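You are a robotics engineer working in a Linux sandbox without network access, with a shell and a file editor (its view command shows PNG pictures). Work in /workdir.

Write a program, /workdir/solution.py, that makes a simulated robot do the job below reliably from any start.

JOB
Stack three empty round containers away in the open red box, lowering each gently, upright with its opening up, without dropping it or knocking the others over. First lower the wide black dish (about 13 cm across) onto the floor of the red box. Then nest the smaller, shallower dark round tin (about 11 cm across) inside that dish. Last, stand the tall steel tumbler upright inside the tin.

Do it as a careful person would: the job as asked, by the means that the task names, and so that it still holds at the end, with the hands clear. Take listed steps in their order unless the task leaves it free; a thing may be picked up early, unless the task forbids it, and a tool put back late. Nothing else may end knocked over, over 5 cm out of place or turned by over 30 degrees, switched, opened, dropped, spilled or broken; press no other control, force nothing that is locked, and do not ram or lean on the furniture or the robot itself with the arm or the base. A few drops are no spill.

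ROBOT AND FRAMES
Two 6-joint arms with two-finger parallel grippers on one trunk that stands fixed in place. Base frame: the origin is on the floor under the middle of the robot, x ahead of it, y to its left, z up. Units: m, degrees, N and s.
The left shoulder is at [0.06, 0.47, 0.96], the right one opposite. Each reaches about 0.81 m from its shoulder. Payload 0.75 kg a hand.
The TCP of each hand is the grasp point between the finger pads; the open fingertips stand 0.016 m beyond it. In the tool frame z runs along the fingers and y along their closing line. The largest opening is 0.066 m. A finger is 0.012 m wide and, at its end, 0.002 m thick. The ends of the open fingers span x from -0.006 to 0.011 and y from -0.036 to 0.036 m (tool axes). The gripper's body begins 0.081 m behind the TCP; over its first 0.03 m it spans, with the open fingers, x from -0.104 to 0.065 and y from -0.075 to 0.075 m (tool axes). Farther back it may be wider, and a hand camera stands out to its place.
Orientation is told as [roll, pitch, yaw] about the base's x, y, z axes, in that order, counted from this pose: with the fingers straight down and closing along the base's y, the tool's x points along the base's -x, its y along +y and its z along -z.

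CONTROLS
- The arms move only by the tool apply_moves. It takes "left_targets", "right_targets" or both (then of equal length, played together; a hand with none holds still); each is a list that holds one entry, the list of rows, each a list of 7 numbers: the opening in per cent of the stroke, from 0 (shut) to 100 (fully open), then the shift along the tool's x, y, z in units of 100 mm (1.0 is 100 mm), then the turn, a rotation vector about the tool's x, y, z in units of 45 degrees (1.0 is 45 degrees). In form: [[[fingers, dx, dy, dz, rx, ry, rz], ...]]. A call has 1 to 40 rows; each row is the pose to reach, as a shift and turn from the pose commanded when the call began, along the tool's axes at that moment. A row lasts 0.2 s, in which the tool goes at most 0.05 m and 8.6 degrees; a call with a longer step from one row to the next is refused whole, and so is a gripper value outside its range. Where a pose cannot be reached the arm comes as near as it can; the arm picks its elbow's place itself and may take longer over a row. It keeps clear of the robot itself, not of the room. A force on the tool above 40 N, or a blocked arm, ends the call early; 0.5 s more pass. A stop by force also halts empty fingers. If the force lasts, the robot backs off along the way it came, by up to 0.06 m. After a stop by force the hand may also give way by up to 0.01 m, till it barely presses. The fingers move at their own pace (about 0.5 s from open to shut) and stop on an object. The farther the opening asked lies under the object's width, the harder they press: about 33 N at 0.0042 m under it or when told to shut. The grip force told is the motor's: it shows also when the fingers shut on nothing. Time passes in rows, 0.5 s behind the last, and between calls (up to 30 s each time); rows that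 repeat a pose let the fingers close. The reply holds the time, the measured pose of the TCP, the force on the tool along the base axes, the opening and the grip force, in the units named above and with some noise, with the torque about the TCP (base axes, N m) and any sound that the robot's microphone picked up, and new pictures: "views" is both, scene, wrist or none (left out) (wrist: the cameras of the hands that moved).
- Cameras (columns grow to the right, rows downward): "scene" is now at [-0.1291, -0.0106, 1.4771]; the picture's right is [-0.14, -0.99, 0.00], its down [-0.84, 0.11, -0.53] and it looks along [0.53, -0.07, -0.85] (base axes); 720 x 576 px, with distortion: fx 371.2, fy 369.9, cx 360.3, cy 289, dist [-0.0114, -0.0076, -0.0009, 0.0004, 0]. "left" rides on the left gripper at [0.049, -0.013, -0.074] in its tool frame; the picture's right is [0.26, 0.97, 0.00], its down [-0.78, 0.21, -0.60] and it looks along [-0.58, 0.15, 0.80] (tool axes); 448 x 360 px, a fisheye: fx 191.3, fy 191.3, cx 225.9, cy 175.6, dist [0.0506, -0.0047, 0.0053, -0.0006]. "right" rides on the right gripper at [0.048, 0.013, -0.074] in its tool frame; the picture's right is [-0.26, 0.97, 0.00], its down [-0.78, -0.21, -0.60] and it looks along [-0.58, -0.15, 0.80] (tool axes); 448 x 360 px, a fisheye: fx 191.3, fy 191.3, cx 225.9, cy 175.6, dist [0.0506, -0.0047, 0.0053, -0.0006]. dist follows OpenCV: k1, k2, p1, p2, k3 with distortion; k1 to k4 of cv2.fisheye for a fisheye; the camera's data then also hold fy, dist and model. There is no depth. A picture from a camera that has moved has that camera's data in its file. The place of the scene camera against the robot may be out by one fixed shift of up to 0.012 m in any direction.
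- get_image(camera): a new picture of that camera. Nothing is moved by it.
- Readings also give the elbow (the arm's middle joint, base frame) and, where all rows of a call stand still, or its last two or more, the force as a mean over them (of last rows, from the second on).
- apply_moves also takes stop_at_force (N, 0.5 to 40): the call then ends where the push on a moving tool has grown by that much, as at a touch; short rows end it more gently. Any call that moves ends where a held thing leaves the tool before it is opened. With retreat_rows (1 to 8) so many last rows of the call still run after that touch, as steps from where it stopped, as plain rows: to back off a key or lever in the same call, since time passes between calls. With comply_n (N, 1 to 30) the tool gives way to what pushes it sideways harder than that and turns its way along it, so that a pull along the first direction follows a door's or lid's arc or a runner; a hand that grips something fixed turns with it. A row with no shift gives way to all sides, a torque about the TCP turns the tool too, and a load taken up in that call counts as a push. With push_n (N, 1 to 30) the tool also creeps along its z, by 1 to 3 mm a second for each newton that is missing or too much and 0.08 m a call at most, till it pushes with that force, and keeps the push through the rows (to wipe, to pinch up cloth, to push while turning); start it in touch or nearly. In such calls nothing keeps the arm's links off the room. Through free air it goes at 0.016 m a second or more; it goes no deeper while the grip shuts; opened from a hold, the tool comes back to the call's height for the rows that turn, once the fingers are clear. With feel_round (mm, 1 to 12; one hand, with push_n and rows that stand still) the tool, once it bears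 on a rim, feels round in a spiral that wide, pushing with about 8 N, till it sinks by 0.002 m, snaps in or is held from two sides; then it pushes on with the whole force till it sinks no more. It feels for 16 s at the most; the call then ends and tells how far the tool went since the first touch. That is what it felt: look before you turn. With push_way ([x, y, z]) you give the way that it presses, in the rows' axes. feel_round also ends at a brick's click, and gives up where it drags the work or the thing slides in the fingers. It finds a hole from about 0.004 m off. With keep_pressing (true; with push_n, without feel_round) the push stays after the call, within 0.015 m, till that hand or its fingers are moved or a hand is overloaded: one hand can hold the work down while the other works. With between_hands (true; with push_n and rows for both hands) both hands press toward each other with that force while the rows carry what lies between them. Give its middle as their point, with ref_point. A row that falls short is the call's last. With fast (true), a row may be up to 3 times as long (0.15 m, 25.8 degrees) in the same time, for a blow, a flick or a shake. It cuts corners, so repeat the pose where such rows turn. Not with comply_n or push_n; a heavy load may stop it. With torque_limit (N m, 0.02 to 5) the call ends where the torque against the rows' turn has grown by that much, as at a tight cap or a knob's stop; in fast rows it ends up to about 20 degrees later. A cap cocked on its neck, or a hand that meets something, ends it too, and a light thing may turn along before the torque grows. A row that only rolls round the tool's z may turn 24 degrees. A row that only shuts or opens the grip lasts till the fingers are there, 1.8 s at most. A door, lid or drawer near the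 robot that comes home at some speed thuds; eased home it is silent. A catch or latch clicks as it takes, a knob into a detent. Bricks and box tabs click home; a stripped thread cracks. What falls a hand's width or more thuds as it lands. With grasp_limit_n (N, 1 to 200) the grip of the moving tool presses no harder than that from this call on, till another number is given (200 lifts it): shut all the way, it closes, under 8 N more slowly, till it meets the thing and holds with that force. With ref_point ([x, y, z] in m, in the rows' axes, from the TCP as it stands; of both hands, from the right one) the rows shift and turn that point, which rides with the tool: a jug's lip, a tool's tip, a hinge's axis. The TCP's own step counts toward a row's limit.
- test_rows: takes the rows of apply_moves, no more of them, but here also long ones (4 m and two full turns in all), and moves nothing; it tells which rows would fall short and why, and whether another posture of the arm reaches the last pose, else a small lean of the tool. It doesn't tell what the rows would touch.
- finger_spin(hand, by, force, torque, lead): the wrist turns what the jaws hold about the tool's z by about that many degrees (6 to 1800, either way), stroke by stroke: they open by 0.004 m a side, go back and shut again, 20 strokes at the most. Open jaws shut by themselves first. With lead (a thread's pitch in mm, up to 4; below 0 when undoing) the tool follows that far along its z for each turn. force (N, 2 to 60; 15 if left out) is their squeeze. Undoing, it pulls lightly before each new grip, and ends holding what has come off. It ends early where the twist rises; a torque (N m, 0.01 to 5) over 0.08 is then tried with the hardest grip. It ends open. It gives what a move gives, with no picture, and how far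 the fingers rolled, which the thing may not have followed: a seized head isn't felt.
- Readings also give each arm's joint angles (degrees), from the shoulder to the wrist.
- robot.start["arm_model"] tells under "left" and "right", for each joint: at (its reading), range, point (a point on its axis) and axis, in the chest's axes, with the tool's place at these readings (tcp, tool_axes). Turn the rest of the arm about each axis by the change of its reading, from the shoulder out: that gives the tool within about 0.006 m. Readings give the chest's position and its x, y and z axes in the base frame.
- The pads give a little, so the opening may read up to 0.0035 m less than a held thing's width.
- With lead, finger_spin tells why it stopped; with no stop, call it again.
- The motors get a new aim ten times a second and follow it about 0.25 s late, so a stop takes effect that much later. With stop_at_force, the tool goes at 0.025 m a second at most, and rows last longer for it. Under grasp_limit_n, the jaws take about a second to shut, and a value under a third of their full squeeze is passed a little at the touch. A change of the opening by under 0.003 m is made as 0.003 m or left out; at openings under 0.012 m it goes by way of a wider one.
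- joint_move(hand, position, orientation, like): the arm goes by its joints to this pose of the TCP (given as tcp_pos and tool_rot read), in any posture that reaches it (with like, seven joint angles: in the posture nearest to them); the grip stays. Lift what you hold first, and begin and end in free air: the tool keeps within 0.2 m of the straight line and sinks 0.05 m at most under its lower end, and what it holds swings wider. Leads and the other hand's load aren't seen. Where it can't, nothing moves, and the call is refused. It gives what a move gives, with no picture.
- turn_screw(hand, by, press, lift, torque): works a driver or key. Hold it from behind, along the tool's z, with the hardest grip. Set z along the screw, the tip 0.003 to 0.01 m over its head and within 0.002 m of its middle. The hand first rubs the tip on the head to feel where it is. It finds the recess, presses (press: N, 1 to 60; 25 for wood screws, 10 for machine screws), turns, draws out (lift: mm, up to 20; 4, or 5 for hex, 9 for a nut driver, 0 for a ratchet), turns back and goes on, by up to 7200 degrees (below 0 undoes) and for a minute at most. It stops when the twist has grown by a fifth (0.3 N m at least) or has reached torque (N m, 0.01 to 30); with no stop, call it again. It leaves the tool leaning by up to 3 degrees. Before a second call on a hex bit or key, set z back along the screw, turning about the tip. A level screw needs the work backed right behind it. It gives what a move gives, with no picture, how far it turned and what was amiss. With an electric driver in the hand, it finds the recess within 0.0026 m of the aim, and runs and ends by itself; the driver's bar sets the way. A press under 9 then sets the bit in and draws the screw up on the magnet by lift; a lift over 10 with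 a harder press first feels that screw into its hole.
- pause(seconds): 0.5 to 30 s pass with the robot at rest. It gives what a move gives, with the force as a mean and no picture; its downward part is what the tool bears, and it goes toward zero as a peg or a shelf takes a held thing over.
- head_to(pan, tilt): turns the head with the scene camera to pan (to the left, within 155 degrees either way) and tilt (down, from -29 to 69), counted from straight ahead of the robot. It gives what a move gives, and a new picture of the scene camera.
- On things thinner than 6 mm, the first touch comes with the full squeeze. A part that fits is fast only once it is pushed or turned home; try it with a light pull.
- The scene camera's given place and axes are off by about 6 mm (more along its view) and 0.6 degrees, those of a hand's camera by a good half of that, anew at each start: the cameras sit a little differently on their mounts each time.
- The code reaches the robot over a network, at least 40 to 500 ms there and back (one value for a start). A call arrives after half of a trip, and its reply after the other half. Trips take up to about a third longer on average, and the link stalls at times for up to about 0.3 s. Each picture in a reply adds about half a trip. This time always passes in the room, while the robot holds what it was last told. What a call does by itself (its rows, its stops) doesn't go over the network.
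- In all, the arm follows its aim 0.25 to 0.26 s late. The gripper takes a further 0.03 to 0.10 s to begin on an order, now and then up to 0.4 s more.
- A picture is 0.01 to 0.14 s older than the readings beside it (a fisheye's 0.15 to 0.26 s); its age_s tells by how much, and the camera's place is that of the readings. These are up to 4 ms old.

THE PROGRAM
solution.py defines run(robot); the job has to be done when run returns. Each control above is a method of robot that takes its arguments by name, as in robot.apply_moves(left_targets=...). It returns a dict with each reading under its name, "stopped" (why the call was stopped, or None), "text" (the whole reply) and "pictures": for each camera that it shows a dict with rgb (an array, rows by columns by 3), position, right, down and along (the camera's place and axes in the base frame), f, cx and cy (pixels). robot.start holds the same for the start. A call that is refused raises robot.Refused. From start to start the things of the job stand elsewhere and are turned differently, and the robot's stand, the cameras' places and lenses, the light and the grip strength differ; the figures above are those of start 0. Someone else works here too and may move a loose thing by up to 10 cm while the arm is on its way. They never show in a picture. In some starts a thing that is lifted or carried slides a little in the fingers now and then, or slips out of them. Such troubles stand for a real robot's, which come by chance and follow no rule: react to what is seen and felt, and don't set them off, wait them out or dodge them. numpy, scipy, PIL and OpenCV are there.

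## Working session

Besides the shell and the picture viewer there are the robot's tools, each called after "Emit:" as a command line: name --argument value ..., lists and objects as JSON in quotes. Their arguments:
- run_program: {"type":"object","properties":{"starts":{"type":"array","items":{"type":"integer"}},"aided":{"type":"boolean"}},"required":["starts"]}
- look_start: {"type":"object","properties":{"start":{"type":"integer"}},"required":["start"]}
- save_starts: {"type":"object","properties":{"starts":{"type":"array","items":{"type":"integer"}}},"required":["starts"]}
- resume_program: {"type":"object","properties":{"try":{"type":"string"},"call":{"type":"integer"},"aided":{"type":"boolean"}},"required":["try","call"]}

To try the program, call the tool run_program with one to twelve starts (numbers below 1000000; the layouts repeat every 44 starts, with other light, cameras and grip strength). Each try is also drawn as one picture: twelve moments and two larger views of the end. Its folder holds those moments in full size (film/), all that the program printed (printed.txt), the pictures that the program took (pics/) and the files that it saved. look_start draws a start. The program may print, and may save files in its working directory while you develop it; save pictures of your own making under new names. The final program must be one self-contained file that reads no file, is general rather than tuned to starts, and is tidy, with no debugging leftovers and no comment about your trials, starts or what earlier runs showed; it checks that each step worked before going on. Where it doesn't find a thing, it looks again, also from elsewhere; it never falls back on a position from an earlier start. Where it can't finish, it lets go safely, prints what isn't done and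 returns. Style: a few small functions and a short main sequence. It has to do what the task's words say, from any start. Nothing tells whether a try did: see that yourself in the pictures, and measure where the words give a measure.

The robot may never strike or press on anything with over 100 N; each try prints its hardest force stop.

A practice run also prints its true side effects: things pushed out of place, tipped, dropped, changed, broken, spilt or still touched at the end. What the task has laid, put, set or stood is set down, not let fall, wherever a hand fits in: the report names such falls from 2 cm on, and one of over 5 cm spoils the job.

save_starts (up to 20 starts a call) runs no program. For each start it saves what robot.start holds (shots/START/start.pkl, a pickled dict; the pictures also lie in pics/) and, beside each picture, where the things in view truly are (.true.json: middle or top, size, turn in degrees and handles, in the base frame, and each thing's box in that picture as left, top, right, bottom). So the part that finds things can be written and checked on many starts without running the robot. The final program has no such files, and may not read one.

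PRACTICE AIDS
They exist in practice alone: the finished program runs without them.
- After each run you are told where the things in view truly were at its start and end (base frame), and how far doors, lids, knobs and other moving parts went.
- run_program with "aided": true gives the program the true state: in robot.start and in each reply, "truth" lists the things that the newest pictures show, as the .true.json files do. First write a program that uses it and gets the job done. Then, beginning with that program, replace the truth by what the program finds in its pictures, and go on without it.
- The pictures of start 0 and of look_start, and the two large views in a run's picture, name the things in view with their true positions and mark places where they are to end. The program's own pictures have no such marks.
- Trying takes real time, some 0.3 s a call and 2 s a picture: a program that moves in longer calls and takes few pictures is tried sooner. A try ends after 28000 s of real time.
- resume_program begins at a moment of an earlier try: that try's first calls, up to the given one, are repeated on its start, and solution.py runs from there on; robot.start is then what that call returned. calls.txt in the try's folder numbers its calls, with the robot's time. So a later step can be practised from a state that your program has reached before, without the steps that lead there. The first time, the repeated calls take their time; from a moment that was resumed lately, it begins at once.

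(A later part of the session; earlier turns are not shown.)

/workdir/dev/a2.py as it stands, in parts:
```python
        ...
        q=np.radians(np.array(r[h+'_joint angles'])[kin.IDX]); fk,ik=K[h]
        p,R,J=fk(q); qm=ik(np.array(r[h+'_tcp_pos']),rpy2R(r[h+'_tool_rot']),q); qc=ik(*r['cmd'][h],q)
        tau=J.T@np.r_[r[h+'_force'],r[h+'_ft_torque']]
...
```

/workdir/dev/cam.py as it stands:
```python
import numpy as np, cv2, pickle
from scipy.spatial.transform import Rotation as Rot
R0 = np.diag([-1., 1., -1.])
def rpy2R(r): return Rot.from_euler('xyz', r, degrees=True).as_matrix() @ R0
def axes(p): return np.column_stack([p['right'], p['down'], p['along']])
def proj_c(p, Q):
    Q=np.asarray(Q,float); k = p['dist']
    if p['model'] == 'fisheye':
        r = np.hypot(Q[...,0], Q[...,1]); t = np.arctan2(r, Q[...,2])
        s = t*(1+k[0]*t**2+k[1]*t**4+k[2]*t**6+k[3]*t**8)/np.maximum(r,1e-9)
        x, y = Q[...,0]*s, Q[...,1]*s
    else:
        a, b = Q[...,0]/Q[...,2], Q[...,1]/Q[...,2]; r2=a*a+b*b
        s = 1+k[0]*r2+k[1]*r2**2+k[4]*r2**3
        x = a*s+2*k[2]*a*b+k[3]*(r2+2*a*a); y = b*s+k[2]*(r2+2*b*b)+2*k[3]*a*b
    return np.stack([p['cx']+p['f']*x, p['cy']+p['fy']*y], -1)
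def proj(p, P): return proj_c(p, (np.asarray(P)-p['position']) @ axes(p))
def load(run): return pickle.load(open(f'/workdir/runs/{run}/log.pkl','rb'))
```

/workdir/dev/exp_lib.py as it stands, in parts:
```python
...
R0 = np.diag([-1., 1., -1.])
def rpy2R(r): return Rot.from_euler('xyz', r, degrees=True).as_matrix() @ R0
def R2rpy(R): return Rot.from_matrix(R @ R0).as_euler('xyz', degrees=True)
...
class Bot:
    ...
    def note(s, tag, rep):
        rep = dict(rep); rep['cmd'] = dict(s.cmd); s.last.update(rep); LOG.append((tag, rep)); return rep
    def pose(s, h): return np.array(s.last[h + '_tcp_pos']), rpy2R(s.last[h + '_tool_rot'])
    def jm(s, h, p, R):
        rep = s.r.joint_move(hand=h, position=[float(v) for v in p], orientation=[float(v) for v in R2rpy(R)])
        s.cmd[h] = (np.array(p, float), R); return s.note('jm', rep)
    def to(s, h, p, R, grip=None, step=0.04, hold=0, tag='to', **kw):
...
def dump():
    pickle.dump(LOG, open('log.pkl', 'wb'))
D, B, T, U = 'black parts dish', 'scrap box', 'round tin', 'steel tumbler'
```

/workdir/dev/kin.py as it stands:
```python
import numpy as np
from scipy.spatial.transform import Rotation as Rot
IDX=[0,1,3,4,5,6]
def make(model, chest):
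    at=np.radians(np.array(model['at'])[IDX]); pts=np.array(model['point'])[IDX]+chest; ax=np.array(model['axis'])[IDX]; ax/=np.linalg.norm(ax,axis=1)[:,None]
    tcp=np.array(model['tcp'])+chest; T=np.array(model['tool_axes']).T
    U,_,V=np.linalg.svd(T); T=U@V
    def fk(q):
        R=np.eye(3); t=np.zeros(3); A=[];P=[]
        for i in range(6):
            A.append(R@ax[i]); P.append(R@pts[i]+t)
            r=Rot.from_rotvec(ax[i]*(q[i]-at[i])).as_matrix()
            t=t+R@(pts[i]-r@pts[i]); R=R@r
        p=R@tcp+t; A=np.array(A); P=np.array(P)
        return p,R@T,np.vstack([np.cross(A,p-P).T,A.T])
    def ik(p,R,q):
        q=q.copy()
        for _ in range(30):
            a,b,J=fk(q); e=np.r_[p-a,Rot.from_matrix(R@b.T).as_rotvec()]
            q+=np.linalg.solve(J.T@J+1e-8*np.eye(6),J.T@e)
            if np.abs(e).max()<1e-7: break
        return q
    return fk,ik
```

View /workdir/view/a.png

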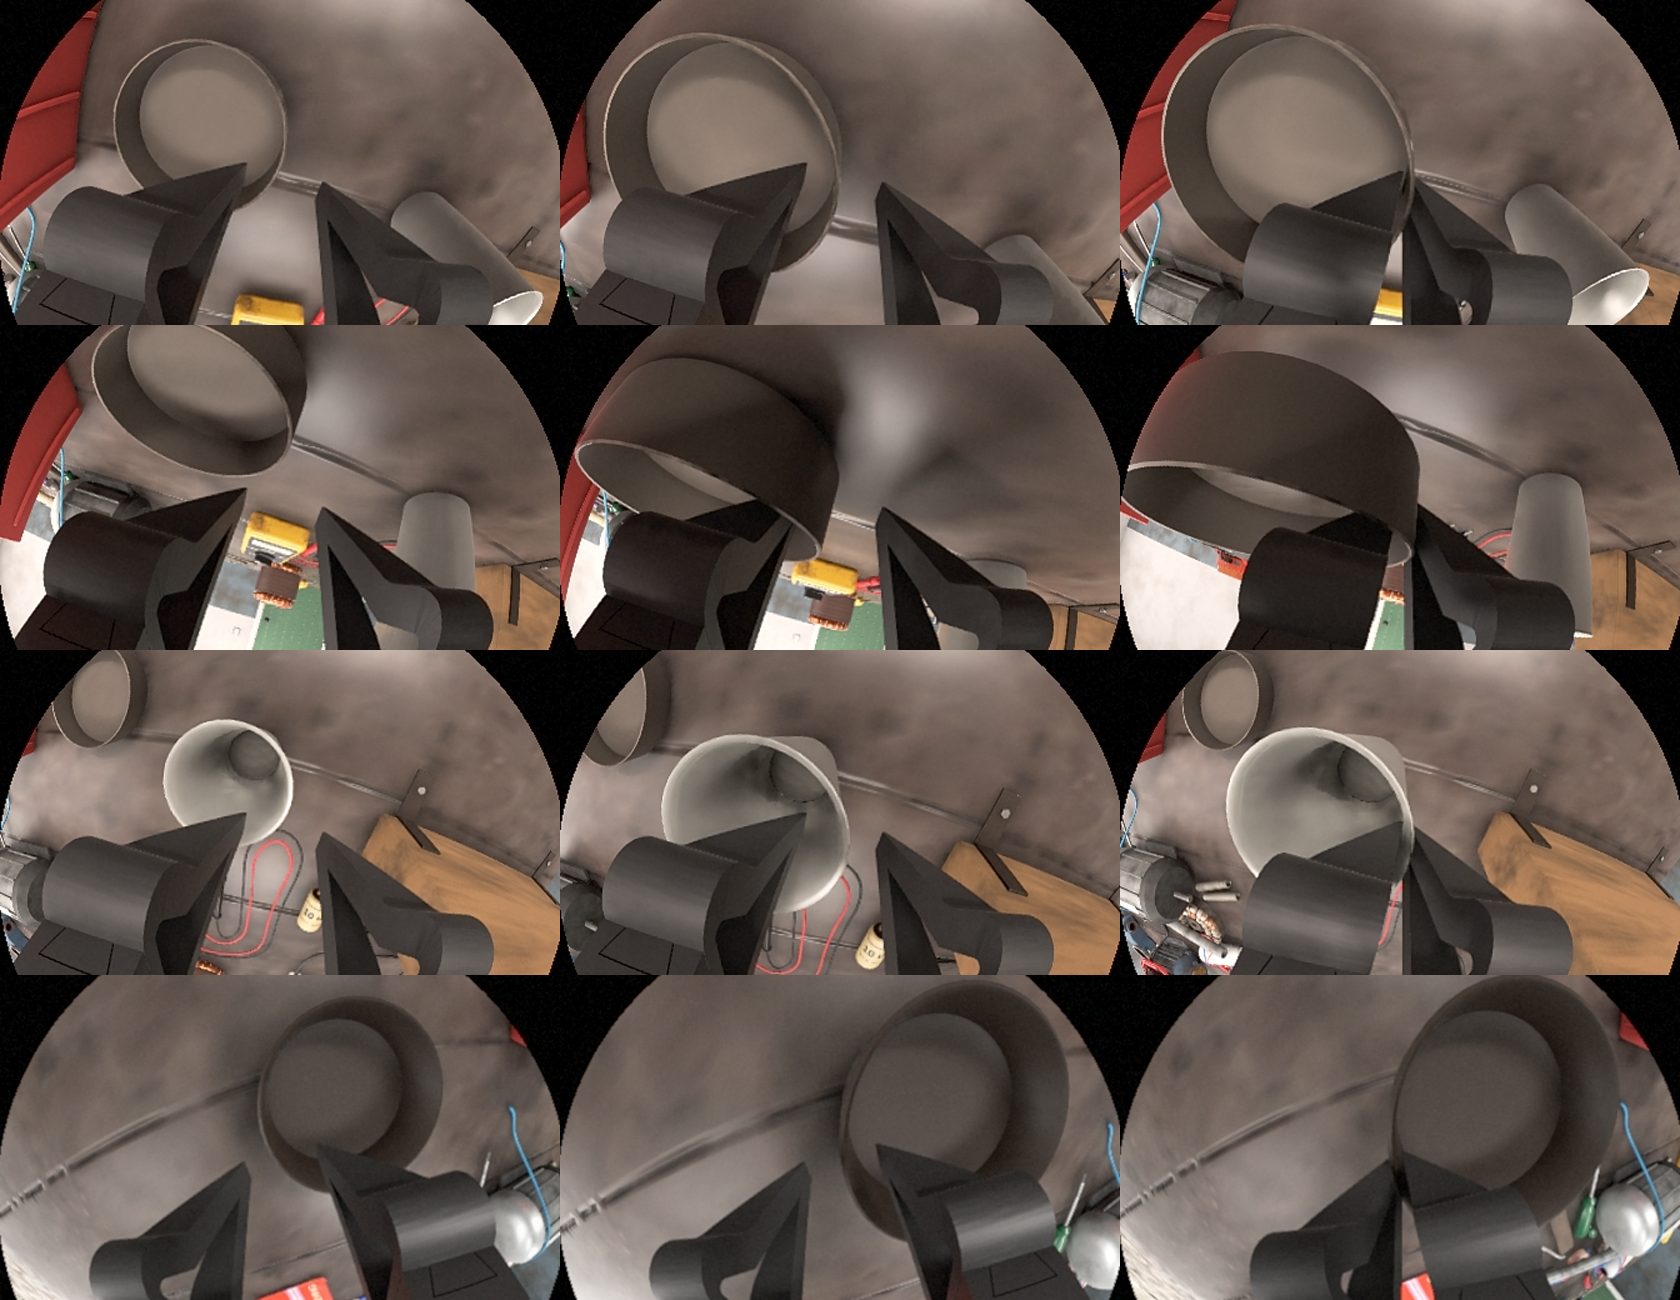

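```bash
cd /workdir/dev; cat > e5.py <<'EOF'
def run(robot):
    b = Bot(robot)
    rng = np.random.default_rng(int(abs(robot.start['pictures']['scene']['position'][0]) * 1e6 + robot.start['pictures']['scene']['f'] * 100))
    SH = {'left': np.array([.06, .47, .96]), 'right': np.array([.06, -.47, .96])}
    park = {'left': [0.28, 0.58, 1.08], 'right': [0.28, -0.58, 1.08]}
    def rehome(h): b.jm(h, park[h], rpy2R([0, 0, 0]))
    try:
        rehome('left'); rehome('right')
        b.note('survey', robot.head_to(pan=0, tilt=48))
        tr = {t['name']: t for t in b.last['truth']}
        for name, r, top, flare in ((D, .065, .796, 11), (T, .053, .782, 0), (U, .036, .864, 4), (B, 0.03, .89, 0)):
            c = np.array(tr[name]['centre']); h = 'left' if c[1] > 0 else 'right'
            for _ in range(300):
                az = rng.uniform(0, 360) if name != B else tr[B]['yaw'] - 90 + rng.choice([0, 180])
                tilt = rng.choice([0, 0, 0, rng.uniform(-30, 30)]) if name != B else 0
                R = Rot.from_euler('ZXY', [az - 90, -flare, tilt], degrees=True).as_matrix() @ R0
                f = rng.choice([1, -1]); R = R * [f, f, 1]
                p = np.array([c[0] + r * np.cos(np.radians(az)), c[1] + r * np.sin(np.radians(az)), top + .045])
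                w = p + [0, 0, .07] - .2 * R[:, 2] - SH[h]
                yaw = R2rpy(R)[2]; psi = np.degrees(np.arctan2(w[1], w[0]))
                low = p + (np.array([[0, .075, -.081], [0, -.075, -.081], [-.104, 0, -.1], [.06, 0, -.073]]) @ R.T)
                if .33 < np.linalg.norm(w) < .595 and abs(yaw - psi) < 150 and low[:, 2].min() > .895 and abs(yaw) < 170 and R[:2, 2] @ w[:2] / np.linalg.norm(w[:2]) < np.linalg.norm(w) - .15: break
            else:
                continue
            hi = np.array([p[0], p[1], max(p[2] + .07, 0.96) if name != B else p[2] + .05])
            b.jm(h, hi, R)
            b.to(h, hi - [0, 0, .02], R, grip=100, hold=1, views='wrist', tag='high ' + name)
            b.to(h, p, R, grip=50, hold=2, views='wrist', tag='low ' + name)
            b.to(h, p + [0, 0, .04], R, grip=100, hold=1); b.to(h, p + [0, 0, .05], R, hold=1)
            b.to(h, p + [-.03, 0, .05], R, hold=1); b.to(h, p + [-.03, -np.sign(c[1]) * -.02, .05], R, hold=1); b.to(h, p + [0, 0, .05], R, hold=1)
            b.to(h, hi, R)
            if name != T or np.sign(tr[U]['centre'][1]) != np.sign(c[1]): rehome(h)
    finally:
        dump()
EOF
cat exp_lib.py e5.py > ../solution.py
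```

```text
(no output)
```

Emit:
run_program --starts '[100,101,102,103,104,105,106,107,108,109,110]' --aided true

```text
start 100: the program ran to its end; ended at 57 s after 32 calls; force stops 0; side effects: none; picture: runs/008_start100/film.png
truly, at the start (base frame, m): black parts dish middle [0.439, -0.184, 0.773], turned 122.0 degrees; scrap box middle [0.47, 0.064, 0.812], turned 132.0 degrees; round tin middle [0.416, 0.297, 0.766], turned -180.0 degrees; steel tumbler middle [0.569, 0.334, 0.807], turned 31.0 degrees
truly, at the end (base frame, m): black parts dish middle [0.497, -0.219, 0.773], turned 122.0 degrees; scrap box middle [0.47, 0.064, 0.812], turned 132.0 degrees; round tin middle [0.416, 0.297, 0.766], turned -180.0 degrees; steel tumbler middle [0.569, 0.334, 0.807], turned 31.0 degrees
truly, parts that move: cooler motor shaft turns from 0 (shut) to 360 (open) degrees: -0 at the start, -0 to -0 on the way, -0 at the end; tester dial turns from 0 (shut) to 110 (open) degrees: 0 at the start, 0 to 0 on the way, 0 at the end

start 101: the program ran to its end; ended at 48 s after 32 calls; force stops 0; side effects: none; picture: runs/008_start101/film.png
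truly, at the start (base frame, m): black parts dish middle [0.415, -0.231, 0.773], turned -134.0 degrees; scrap box middle [0.397, 0.003, 0.812], turned 82.0 degrees; round tin middle [0.362, 0.225, 0.766], turned 114.0 degrees; steel tumbler middle [0.55, 0.248, 0.807], turned -52.0 degrees
truly, at the end (base frame, m): black parts dish middle [0.415, -0.231, 0.773], turned -134.0 degrees; scrap box middle [0.397, 0.003, 0.812], turned 82.0 degrees; round tin middle [0.362, 0.225, 0.766], turned 114.0 degrees; steel tumbler middle [0.55, 0.248, 0.807], turned -52.0 degrees
truly, parts that move: tester dial turns from 0 (shut) to 110 (open) degrees: 0 at the start, 0 to 0 on the way, 0 at the end; cooler motor shaft turns from 0 (shut) to 360 (open) degrees: -0 at the start, -0 to -0 on the way, -0 at the end

start 102: the program ran to its end; ended at 58 s after 42 calls; force stops 0; side effects: none; picture: runs/008_start102/film.png
truly, at the start (base frame, m): black parts dish middle [0.56, -0.386, 0.773], turned -82.0 degrees; scrap box middle [0.472, -0.116, 0.812], turned -133.0 degrees; round tin middle [0.422, 0.109, 0.766], turned 78.0 degrees; steel tumbler middle [0.571, 0.247, 0.807], turned -81.0 degrees
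truly, at the end (base frame, m): black parts dish middle [0.56, -0.386, 0.773], turned -82.0 degrees; scrap box middle [0.472, -0.116, 0.812], turned -133.0 degrees; round tin middle [0.422, 0.109, 0.766], turned 78.0 degrees; steel tumbler middle [0.571, 0.247, 0.807], turned -81.0 degrees
truly, parts that move: cooler motor shaft turns from 0 (shut) to 360 (open) degrees: -0 at the start, -0 to -0 on the way, -0 at the end; tester dial turns from 0 (shut) to 110 (open) degrees: 0 at the start, 0 to 0 on the way, 0 at the end

start 103: the program ran to its end; ended at 63 s after 42 calls; force stops 0; side effects: none; picture: runs/008_start103/film.png
truly, at the start (base frame, m): black parts dish middle [0.489, -0.38, 0.773], turned 167.0 degrees; scrap box middle [0.487, -0.119, 0.812], turned -80.0 degrees; round tin middle [0.365, 0.155, 0.766], turned 10.0 degrees; steel tumbler middle [0.514, 0.187, 0.807], turned 14.0 degrees
truly, at the end (base frame, m): black parts dish middle [0.489, -0.38, 0.773], turned 167.0 degrees; scrap box middle [0.487, -0.119, 0.812], turned -80.0 degrees; round tin middle [0.365, 0.155, 0.766], turned 10.0 degrees; steel tumbler middle [0.514, 0.187, 0.807], turned 14.0 degrees
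truly, parts that move: cooler motor shaft turns from 0 (shut) to 360 (open) degrees: -0 at the start, -0 to -0 on the way, -0 at the end; tester dial turns from 0 (shut) to 110 (open) degrees: 0 at the start, 0 to 0 on the way, 0 at the end

start 104: the program ran to its end; ended at 58 s after 42 calls; force stops 0; side effects: none; picture: runs/008_start104/film.png
truly, at the start (base frame, m): black parts dish middle [0.447, -0.386, 0.773], turned -1.0 degrees; scrap box middle [0.506, -0.17, 0.812], turned 0.0 degrees; round tin middle [0.493, 0.152, 0.766], turned 0.0 degrees; steel tumbler middle [0.484, 0.28, 0.807], turned -120.0 degrees
truly, at the end (base frame, m): black parts dish middle [0.447, -0.386, 0.773], turned -1.0 degrees; scrap box middle [0.506, -0.17, 0.812], turned 0.0 degrees; round tin middle [0.493, 0.152, 0.766], turned 0.0 degrees; steel tumbler middle [0.484, 0.28, 0.807], turned -120.0 degrees
truly, parts that move: cooler motor shaft turns from 0 (shut) to 360 (open) degrees: -0 at the start, -0 to -0 on the way, -0 at the end; tester dial turns from 0 (shut) to 110 (open) degrees: 0 at the start, 0 to 0 on the way, 0 at the end

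start 105: the program ran to its end; ended at 40 s after 32 calls; force stops 0; side effects: none; picture: runs/008_start105/film.png
truly, at the start (base frame, m): black parts dish middle [0.387, -0.308, 0.773], turned -28.0 degrees; scrap box middle [0.416, -0.014, 0.812], turned 77.0 degrees; round tin middle [0.406, 0.235, 0.766], turned 164.0 degrees; steel tumbler middle [0.533, 0.259, 0.807], turned 179.0 degrees
truly, at the end (base frame, m): black parts dish middle [0.387, -0.308, 0.773], turned -28.0 degrees; scrap box middle [0.416, -0.014, 0.812], turned 77.0 degrees; round tin middle [0.406, 0.235, 0.766], turned 164.0 degrees; steel tumbler middle [0.533, 0.259, 0.807], turned 179.0 degrees
truly, parts that move: tester dial turns from 0 (shut) to 110 (open) degrees: 0 at the start, 0 to 0 on the way, 0 at the end; cooler motor shaft turns from 0 (shut) to 360 (open) degrees: -0 at the start, -0 to -0 on the way, -0 at the end

start 106: the program ran to its end; ended at 75 s after 42 calls; force stops 0; side effects: none; picture: runs/008_start106/film.png
truly, at the start (base frame, m): black parts dish middle [0.607, -0.408, 0.773], turned -128.0 degrees; scrap box middle [0.518, -0.198, 0.812], turned 86.0 degrees; round tin middle [0.486, 0.064, 0.766], turned -104.0 degrees; steel tumbler middle [0.597, 0.194, 0.807], turned -7.0 degrees
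truly, at the end (base frame, m): black parts dish middle [0.597, -0.46, 0.773], turned -128.0 degrees; scrap box middle [0.518, -0.198, 0.812], turned 86.0 degrees; round tin middle [0.486, 0.064, 0.766], turned -104.0 degrees; steel tumbler middle [0.597, 0.194, 0.807], turned -7.0 degrees
truly, parts that move: cooler motor shaft turns from 0 (shut) to 360 (open) degrees: -0 at the start, -0 to -0 on the way, -0 at the end; tester dial turns from 0 (shut) to 110 (open) degrees: 0 at the start, 0 to 0 on the way, 0 at the end

start 107: the program ran to its end; ended at 61 s after 32 calls; force stops 0; side effects: none; picture: runs/008_start107/film.png
truly, at the start (base frame, m): black parts dish middle [0.503, -0.342, 0.773], turned -148.0 degrees; scrap box middle [0.438, -0.038, 0.812], turned 179.0 degrees; round tin middle [0.372, 0.158, 0.766], turned 10.0 degrees; steel tumbler middle [0.36, 0.298, 0.807], turned -172.0 degrees
truly, at the end (base frame, m): black parts dish middle [0.554, -0.323, 0.773], turned -149.0 degrees; scrap box middle [0.449, -0.058, 0.813], turned -179.0 degrees; round tin middle [0.372, 0.158, 0.766], turned 10.0 degrees; steel tumbler middle [0.36, 0.298, 0.807], turned -172.0 degrees
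truly, parts that move: cooler motor shaft turns from 0 (shut) to 360 (open) degrees: -0 at the start, -0 to -0 on the way, -0 at the end; tester dial turns from 0 (shut) to 110 (open) degrees: 0 at the start, 0 to 0 on the way, 0 at the end

start 108: the program ran to its end; ended at 41 s after 32 calls; force stops 0; side effects: none; picture: runs/008_start108/film.png
truly, at the start (base frame, m): black parts dish middle [0.363, -0.247, 0.773], turned -94.0 degrees; scrap box middle [0.42, -0.001, 0.812], turned 119.0 degrees; round tin middle [0.421, 0.244, 0.766], turned -126.0 degrees; steel tumbler middle [0.479, 0.461, 0.807], turned 104.0 degrees
truly, at the end (base frame, m): black parts dish middle [0.363, -0.247, 0.773], turned -94.0 degrees; scrap box middle [0.42, -0.001, 0.812], turned 119.0 degrees; round tin middle [0.421, 0.244, 0.766], turned -126.0 degrees; steel tumbler middle [0.479, 0.461, 0.807], turned 104.0 degrees
truly, parts that move: tester dial turns from 0 (shut) to 110 (open) degrees: 0 at the start, 0 to 0 on the way, 0 at the end; cooler motor shaft turns from 0 (shut) to 360 (open) degrees: -0 at the start, -0 to -0 on the way, -0 at the end

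start 109: the program ran to its end; ended at 43 s after 32 calls; force stops 0; side effects: none; picture: runs/008_start109/film.png
truly, at the start (base frame, m): black parts dish middle [0.439, -0.401, 0.773], turned -144.0 degrees; scrap box middle [0.531, -0.211, 0.812], turned 91.0 degrees; round tin middle [0.398, 0.019, 0.766], turned -88.0 degrees; steel tumbler middle [0.593, 0.084, 0.807], turned 92.0 degrees
truly, at the end (base frame, m): black parts dish middle [0.439, -0.401, 0.773], turned -144.0 degrees; scrap box middle [0.531, -0.211, 0.812], turned 91.0 degrees; round tin middle [0.398, 0.019, 0.766], turned -88.0 degrees; steel tumbler middle [0.593, 0.084, 0.807], turned 92.0 degrees; teal wire middle [0.764, 0.067, 0.813]

start 110: the program ran to its end; ended at 52 s after 32 calls; force stops 0; side effects: none; picture: runs/008_start110/film.png
truly, at the start (base frame, m): black parts dish middle [0.484, -0.372, 0.773], turned 171.0 degrees; scrap box middle [0.501, -0.046, 0.812], turned 90.0 degrees; round tin middle [0.41, 0.235, 0.766], turned 73.0 degrees; steel tumbler middle [0.495, 0.381, 0.807], turned 6.0 degrees
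truly, at the end (base frame, m): black parts dish middle [0.484, -0.372, 0.773], turned 171.0 degrees; scrap box middle [0.501, -0.046, 0.812], turned 90.0 degrees; round tin middle [0.41, 0.235, 0.766], turned 73.0 degrees; steel tumbler middle [0.495, 0.381, 0.807], turned 6.0 degrees
truly, parts that move: cooler motor shaft turns from 0 (shut) to 360 (open) degrees: -0 at the start, -0 to -0 on the way, -0 at the end; tester dial turns from 0 (shut) to 110 (open) degrees: 0 at the start, 0 to 0 on the way, 0 at the end
```

```bash
cd /workdir/dev; cat > fr.py <<'EOF'
from cam import *
import glob
np.set_printoptions(linewidth=200,suppress=True,precision=2)
SH={'left':np.array([.06,.47,.96]),'right':np.array([.06,-.47,.96])}
L1,L2,L3=.3059,.3,.1997
def joints(p,R,sh):
    w=p-L3*R[:,2]-sh; d=np.linalg.norm(w); dn=np.arccos(w[2]/d)
    a=dn-np.arccos(np.clip((L1*L1+d*d-L2*L2)/(2*L1*d),-1,1)); b=dn+np.arccos(np.clip((L2*L2+d*d-L1*L1)/(2*L2*d),-1,1)); psi=np.arctan2(w[1],w[0])
    M=Rot.from_euler('ZY',[psi,b]).as_matrix().T@R
    return np.degrees(np.r_[psi,a,b-a,Rot.from_matrix(M).as_euler('ZYZ')])
rows=[]
for k,f in enumerate(sorted(glob.glob('/workdir/runs/008_*/log.pkl'))):
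    L=pickle.load(open(f,'rb')); prev={}
    for t,r in L[1:]:
        bad=[x for x in r if 'reach' in x]
        if bad or r['stopped']: print(f[-18:-8],t,bad,r['stopped'])
        for h,c in r['cmd'].items():
            if h+'_tcp_pos' not in r: continue
            q=joints(np.array(r[h+'_tcp_pos']),rpy2R(r[h+'_tool_rot']),SH[h]); qc=joints(*c,SH[h])
            if h in prev and not np.allclose(prev[h][0],qc) and t!='jm' and not bad: rows.append(np.r_[k,h=='left',q,qc-q,q-prev[h][1],t.startswith('low')])
            prev[h]=(qc,q)
X=np.array(rows); np.save('fr.npy',X)
q,e,dq=X[:,2:8],X[:,8:14],X[:,14:20]
a=np.radians(q[:,1]); b=np.radians(q[:,1]+q[:,2]); 
F=np.column_stack([np.ones(len(X)),np.sin(a),np.sin(b)])
for j in range(6):
    for s in(1,-1):
        m=(s*dq[:,j]>.7)&(np.abs(e[:,j])<6)
        c=np.linalg.lstsq(F[m],e[m,j],rcond=None)[0]; res=e[m,j]-F[m]@c
        print(j,s,m.sum(),'mean',e[m,j].mean().round(2),'sd',e[m,j].std().round(2),'coef',c,'res',res.std().round(2), 'by start',np.array([res[X[m,0]==k].mean() for k in range(11) if (X[m,0]==k).any()]) if j in(1,2) else '')
import matplotlib; matplotlib.use('Agg'); import matplotlib.pyplot as plt
fig,ax=plt.subplots(2,3,figsize=(15,8))
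for j,A in enumerate(ax.ravel()): A.scatter(np.arcsinh(dq[:,j]*2),e[:,j].clip(-4,4),c=np.sin(a)*L1+np.sin(b)*L2,s=8); A.grid(); A.set_title(str(j))
plt.tight_layout(); plt.savefig('/workdir/view/a.png',dpi=80)
EOF
python3 fr.py
```

```text
0 1 44 mean 0.17 sd 0.14 coef [ 0.26 -0.3   0.09] res 0.13 by start 
0 -1 41 mean -0.19 sd 0.13 coef [-0.59 -0.28  0.6 ] res 0.12 by start 
1 1 83 mean -0.17 sd 0.48 coef [ 0.39 -0.07 -0.56] res 0.48 by start [-0.07 -0.02 -0.28  0.02  0.5  -0.02 -0.01  0.03 -0.06 -0.12  0.01]
1 -1 121 mean -2.3 sd 0.41 coef [-0.41 -1.42 -1.23] res 0.25 by start [-0.2  -0.17 -0.11  0.07  0.03  0.18  0.05  0.18  0.01 -0.15  0.03]
2 1 143 mean 0.04 sd 0.34 coef [ 0.37 -0.28 -0.17] res 0.34 by start [ 0.09  0.1   0.11  0.02 -0.02 -0.17 -0.   -0.12  0.01  0.   -0.06]
2 -1 131 mean -0.91 sd 0.4 coef [-1.26 -0.2   0.5 ] res 0.4 by start [-0.18  0.12  0.3   0.01 -0.05 -0.08 -0.21 -0.18 -0.04  0.38 -0.06]
3 1 7 mean 0.23 sd 0.1 coef [ 0.58 -0.24 -0.28] res 0.07 by start 
3 -1 7 mean -0.11 sd 0.17 coef [-0.32 -0.05  0.26] res 0.17 by start 
4 1 142 mean 0.36 sd 0.46 coef [ 1.06  0.39 -1.01] res 0.46 by start 
4 -1 133 mean -0.17 sd 0.27 coef [-0.36  0.43 -0.08] res 0.26 by start 
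5 1 65 mean 0.16 sd 0.23 coef [ 0.37 -0.07 -0.19] res 0.23 by start 
5 -1 59 mean -0.22 sd 0.18 coef [-0.36 -0.13  0.23] res 0.18 by start Traceback (most recent call last):
  File "/workdir/dev/fr.py", line 31, in <module>
    import matplotlib; matplotlib.use('Agg'); import matplotlib.pyplot as plt
    ^^^^^^^^^^^^^^^^^
ModuleNotFoundError: No module named 'matplotlib'
```

```bash
cd /workdir/dev; python3 -c "
import numpy as np
np.set_printoptions(linewidth=200,suppress=True,precision=2)
X=np.load('fr.npy'); q,e,dq=X[:,2:8],X[:,8:14],X[:,14:20]
a=np.radians(q[:,1]); b=np.radians(q[:,1]+q[:,2]); rho=.3059*np.sin(a)+.3*np.sin(b)
for j in (1,2,4):
  print('joint',j)
  edges=[-30,-6,-3,-1.5,-.7,-.2,.2,.7,1.5,3,6,30]
  for lo,hi in zip(edges,edges[1:]):
    m=(dq[:,j]>lo)&(dq[:,j]<=hi)&(q[:,2]>30)
    if m.sum()>2: print('  ',lo,hi,m.sum(),np.percentile(e[m,j],[10,50,90]), 'slope vs rho',np.polyfit(rho[m],e[m,j],1))
"
cat > e6.py <<'EOF'
def run(robot):
    b = Bot(robot)
    try:
        R = rpy2R([0, 0, 40]); p = np.array([0.45, -0.15, 1.0])
        b.jm('left', [0.28, 0.58, 1.08], rpy2R([0, 0, 0])); b.jm('right', p, R)
        def pr(t):
            pm, Rm = b.pose('right'); print(t, np.round((pm - p) * 1000, 1).tolist(), np.round(R2rpy(Rm) - [0, 0, 40], 1).tolist(), b.last['time_s'])
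        for d in (-30, -33, -36, -39, -42, -45, -46, -47, -48, -49): b.to('right', p + [0, 0, d / 1000], R); pr(d)
        for s in (0.5, 2, 8): b.note('p', robot.pause(seconds=s)); pr('pause')
        for d in (-44, -39, -34, -29, -24, -19, -14, -9, 30): b.to('right', p + [0, 0, d / 1000], R); pr(d)
        for s in (0.5, 2, 8): b.note('p', robot.pause(seconds=s)); pr('pause')
        b.to('right', p + [0, 0, -.04], R, step=0.04); pr('fast -40'); b.note('p', robot.pause(seconds=1)); pr('pause')
        b.to('right', p + [0, 0, .03], R); b.to('right', p + [0, 0, -.04], R, step=0.005); pr('slow -40'); b.note('p', robot.pause(seconds=1)); pr('pause')
    finally:
        dump()
EOF
cat exp_lib.py e6.py > ../solution.py
```

```text
joint 1
   -30 -6 5 [-2.98 -2.47 -2.27] slope vs rho [-3.89 -0.58]
   -6 -3 49 [-2.86 -2.36 -1.84] slope vs rho [-4.88 -0.21]
   -3 -1.5 30 [-2.75 -2.22 -1.73] slope vs rho [-4.83 -0.12]
   -1.5 -0.7 36 [-2.79 -2.29 -1.79] slope vs rho [-4.75 -0.23]
   -0.7 -0.2 19 [-2.77 -2.44 -1.86] slope vs rho [-1.49 -1.52]
   -0.2 0.2 52 [-2.51 -1.14 -0.37] slope vs rho [-1.42 -0.69]
   0.2 0.7 14 [-0.8  -0.26 -0.12] slope vs rho [-9.34  4.47]
   0.7 1.5 17 [-0.34 -0.18  0.04] slope vs rho [-2.25  0.85]
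   1.5 3 8 [-0.34 -0.19  0.01] slope vs rho [-0.45  0.03]
   3 6 30 [-0.51 -0.22  0.01] slope vs rho [-1.77  0.57]
   6 30 25 [-0.48 -0.21  0.03] slope vs rho [-0.78  0.14]
joint 2
   -30 -6 57 [-1.42 -1.02 -0.41] slope vs rho [-0.05 -0.94]
   -6 -3 18 [-1.06 -0.76 -0.37] slope vs rho [ 0.6  -1.02]
   -3 -1.5 29 [-1.08 -0.87 -0.44] slope vs rho [ 0.08 -0.86]
   -1.5 -0.7 24 [-1.12 -0.92 -0.7 ] slope vs rho [-1.81 -0.18]
   -0.7 -0.2 11 [-1.23 -0.92 -0.6 ] slope vs rho [-0.19 -0.8 ]
   -0.2 0.2 4 [-0.26 -0.1  -0.04] slope vs rho [-0.63  0.13]
   0.7 1.5 6 [-0.14  0.06  0.17] slope vs rho [ 3.02 -1.06]
   1.5 3 36 [-0.22  0.01  0.36] slope vs rho [-0.29  0.16]
   3 6 46 [-0.37  0.05  0.39] slope vs rho [-1.44  0.69]
   6 30 53 [-0.26  0.07  0.51] slope vs rho [-0.84  0.49]
joint 4
   -30 -6 33 [-0.54 -0.25  0.21] slope vs rho [ 1.37 -0.83]
   -6 -3 58 [-0.46 -0.16  0.12] slope vs rho [ 1.02 -0.66]
   -3 -1.5 20 [-0.38 -0.11  0.1 ] slope vs rho [ 2.   -1.07]
   -1.5 -0.7 20 [-0.56 -0.16 -0.03] slope vs rho [-0.51 -0.01]
   -0.7 -0.2 5 [-0.65 -0.26 -0.01] slope vs rho [-2.27  0.64]
   -0.2 0.2 11 [-0.08  0.11  0.47] slope vs rho [ 1.3  -0.33]
   0.7 1.5 17 [0.16 0.42 0.65] slope vs rho [0.59 0.17]
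   1.5 3 34 [-0.06  0.28  0.55] slope vs rho [-0.84  0.64]
   3 6 42 [-0.18  0.33  0.66] slope vs rho [-0.53  0.57]
   6 30 45 [-0.05  0.34  0.8 ] slope vs rho [-0.26  0.46]
```

Emit:
run_program --starts '[0]' --aided true

```text
start 0: the program ran to its end; ended at 65 s after 32 calls; force stops 0; side effects: none; picture: runs/009_start0/film.png
truly, at the start (base frame, m): black parts dish middle [0.447, -0.464, 0.773], turned 55.0 degrees; scrap box middle [0.46, -0.154, 0.812], turned 93.0 degrees; round tin middle [0.423, 0.045, 0.766], turned 24.0 degrees; steel tumbler middle [0.49, 0.258, 0.807], turned -177.0 degrees
truly, at the end (base frame, m): black parts dish middle [0.447, -0.464, 0.773], turned 55.0 degrees; scrap box middle [0.46, -0.154, 0.812], turned 93.0 degrees; round tin middle [0.423, 0.045, 0.766], turned 24.0 degrees; steel tumbler middle [0.49, 0.258, 0.807], turned -177.0 degrees; teal wire middle [0.764, 0.017, 0.813]; wooden packing stick middle [0.812, -0.097, 0.756], turned -157.0 degrees; green screwdriver middle [0.771, -0.045, 0.76], turned -180.0 degrees; grey cable middle [0.83, -0.134, 0.754]; grey cooler motor middle [0.798, 0.056, 0.809], turned 93.0 degrees
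-30 [-1.6, -0.3, -34.0] [-0.1, 0.7, -0.1] 5.7
-33 [-1.2, 0.2, -37.5] [-0.1, 0.7, -0.2] 6.8
-36 [-1.1, -0.2, -40.3] [-0.1, 0.7, -0.2] 8.0
-39 [-0.8, 0.3, -42.5] [-0.1, 0.6, -0.1] 9.1
-42 [-1.7, -0.5, -46.8] [0.0, 0.8, -0.1] 10.4
-45 [-1.1, 0.0, -48.2] [0.0, 0.6, -0.1] 11.6
-46 [-1.1, -0.1, -50.0] [0.0, 0.7, -0.1] 12.7
-47 [-1.3, -0.3, -50.6] [0.0, 0.7, -0.2] 13.9
-48 [-1.3, -0.4, -52.1] [0.0, 0.9, -0.2] 15.1
-49 [-0.7, -0.2, -53.1] [0.0, 0.7, -0.2] 16.3
pause [-0.7, -0.4, -53.6] [0.0, 0.8, -0.2] 17.9
pause [-1.0, -0.8, -54.5] [0.0, 0.9, -0.2] 21.0
pause [-0.7, -1.4, -56.0] [0.0, 1.0, -0.2] 29.9
-44 [-1.7, -2.1, -55.9] [0.0, 1.4, -0.2] 31.1
-39 [-1.4, -1.9, -50.8] [0.0, 1.5, -0.3] 32.3
-34 [-1.5, -2.2, -47.9] [0.0, 1.6, -0.3] 33.5
-29 [-1.8, -2.6, -44.2] [-0.0, 1.9, -0.2] 34.7
-24 [-1.5, -2.2, -39.6] [-0.0, 1.9, -0.2] 35.9
-19 [-1.5, -2.3, -35.4] [0.0, 2.0, -0.2] 37.1
-14 [-0.8, -1.9, -27.9] [-0.0, 1.9, -0.2] 38.3
-9 [-0.8, -1.5, -23.7] [-0.0, 1.9, -0.2] 39.6
30 [-0.6, -2.5, 17.9] [0.0, 1.5, -0.2] 40.8
pause [-0.3, -2.5, 20.0] [0.0, 1.4, -0.2] 42.3
pause [0.0, -2.5, 20.5] [-0.0, 1.3, -0.2] 45.2
pause [0.2, -2.6, 21.1] [0.0, 1.3, -0.3] 54.2
fast -40 [-0.5, -4.4, -51.7] [0.0, 1.8, -0.2] 55.7
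pause [-0.8, -4.7, -53.4] [0.0, 1.8, -0.2] 57.7
slow -40 [-0.8, -1.9, -50.4] [-0.0, 1.4, -0.1] 63.0
pause [-1.0, -2.1, -50.9] [0.0, 1.5, -0.1] 65.0
```

```bash
cd /workdir/dev; cat > a3.py <<'EOF'
from cam import *
import kin, sys
exec(open('fr.py').read().split('rows=[]')[0])
L=load(sys.argv[1]); s=L[0][1]; h='right'
fk,ik=kin.make(s['arm_model'][h],np.array(s['chest position']))
for i,(tag,r) in enumerate(L[2:]):
    qq=np.radians(np.array(r[h+'_joint angles'])[kin.IDX]); p,R,J=fk(qq)
    tau=J.T@np.r_[r.get(h+'_force',r.get(h+'_mean force')),r[h+'_ft_torque']]
    q=joints(np.array(r[h+'_tcp_pos']),rpy2R(r[h+'_tool_rot']),SH[h]); qc=joints(*r['cmd'][h],SH[h])
    print(tag,'z %.0f'%(1000*(r['cmd'][h][0][2]-1)),'q',q[[1,2,4]],'e',(qc-q)[[1,2,4]],'tau',tau[[1,2,4]])
EOF
python3 a3.py 009_start0
```

```text
jm z 0 q [42.23 46.58 92.69] e [-0.22 -0.96 -0.32] tau [2.94 6.49 4.7 ]
to z -30 q [42.38 51.5  86.82] e [-0.3  -0.26 -0.14] tau [-2.67 -2.5  -0.54]
to z -33 q [42.59 51.82 86.3 ] e [-0.47 -0.08 -0.16] tau [-2.45 -1.76  0.03]
to z -36 q [42.6  52.33 85.77] e [-0.43 -0.1  -0.17] tau [-2.51 -2.38 -0.49]
to z -39 q [42.69 52.6  85.31] e [-0.46  0.11 -0.25] tau [-3.1  -2.71 -0.49]
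to z -42 q [42.67 53.45 84.67] e [-0.38 -0.28 -0.14] tau [-2.86 -2.48 -0.4 ]
to z -45 q [42.73 53.63 84.24] e [-0.37  0.01 -0.24] tau [-2.31 -2.17 -0.42]
to z -46 q [42.84 53.78 84.08] e [-0.46  0.   -0.25] tau [-2.69 -2.64 -0.63]
to z -47 q [42.79 53.98 83.93] e [-0.38 -0.05 -0.27] tau [-1.9  -1.35  0.09]
to z -48 q [42.98 53.95 83.97] e [-0.54  0.13 -0.49] tau [-1.05  0.5   1.25]
to z -49 q [42.99 54.14 83.58] e [-0.52  0.09 -0.27] tau [-2.8  -2.87 -0.76]
p z -49 q [43.05 54.12 83.63] e [-0.59  0.11 -0.32] tau [-2.85 -2.62 -0.56]
p z -49 q [43.05 54.3  83.55] e [-0.58 -0.08 -0.24] tau [-2.01 -1.3   0.11]
p z -49 q [43.14 54.44 83.42] e [-0.67 -0.21 -0.12] tau [-0.79  0.14  0.64]
to z -44 q [43.17 54.36 83.86] e [-0.84 -0.88  0.32] tau [2.77 5.41 2.98]
to z -39 q [43.19 53.35 84.96] e [-0.96 -0.64  0.11] tau [3.   5.65 3.1 ]
to z -34 q [43.14 52.89 85.57] e [-1.   -0.98  0.39] tau [3.09 5.09 2.59]
to z -29 q [43.18 52.11 86.61] e [-1.12 -1.03  0.25] tau [3.16 4.69 2.2 ]
to z -24 q [43.21 51.19 87.51] e [-1.2  -0.97  0.27] tau [3.13 4.64 2.17]
to z -19 q [43.2  50.39 88.41] e [-1.24 -1.07  0.3 ] tau [2.88 4.5  2.21]
to z -14 q [43.22 48.92 89.76] e [-1.27 -0.53 -0.1 ] tau [2.57 4.57 2.49]
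to z -9 q [43.25 48.07 90.58] e [-1.3  -0.63  0.03] tau [2.8  4.69 2.52]
to z 30 q [43.27 40.06 98.16] e [-0.45 -1.58  0.53] tau [3.05 5.31 3.31]
p z 30 q [43.31 39.59 98.5 ] e [-0.49 -1.1   0.19] tau [2.52 4.74 3.01]
p z 30 q [43.3  39.52 98.48] e [-0.48 -1.03  0.21] tau [1.86 3.68 2.39]
p z 30 q [43.35 39.32 98.63] e [-0.53 -0.83  0.06] tau [0.3  1.2  0.91]
to z -40 q [43.26 53.42 85.12] e [-1.01 -0.56 -0.23] tau [-1.88 -4.42 -2.67]
p z -40 q [43.21 53.83 84.76] e [-0.96 -0.97  0.13] tau [-1.4  -3.97 -2.45]
to z 30 q [43.33 39.44 98.43] e [-0.51 -0.96  0.26] tau [2.73 5.72 3.94]
to z -40 q [43.21 53.24 84.95] e [-0.96 -0.38 -0.06] tau [-2.29 -4.1  -2.11]
p z -40 q [43.24 53.29 84.97] e [-0.99 -0.43 -0.08] tau [-1.71 -3.32 -1.72]
```

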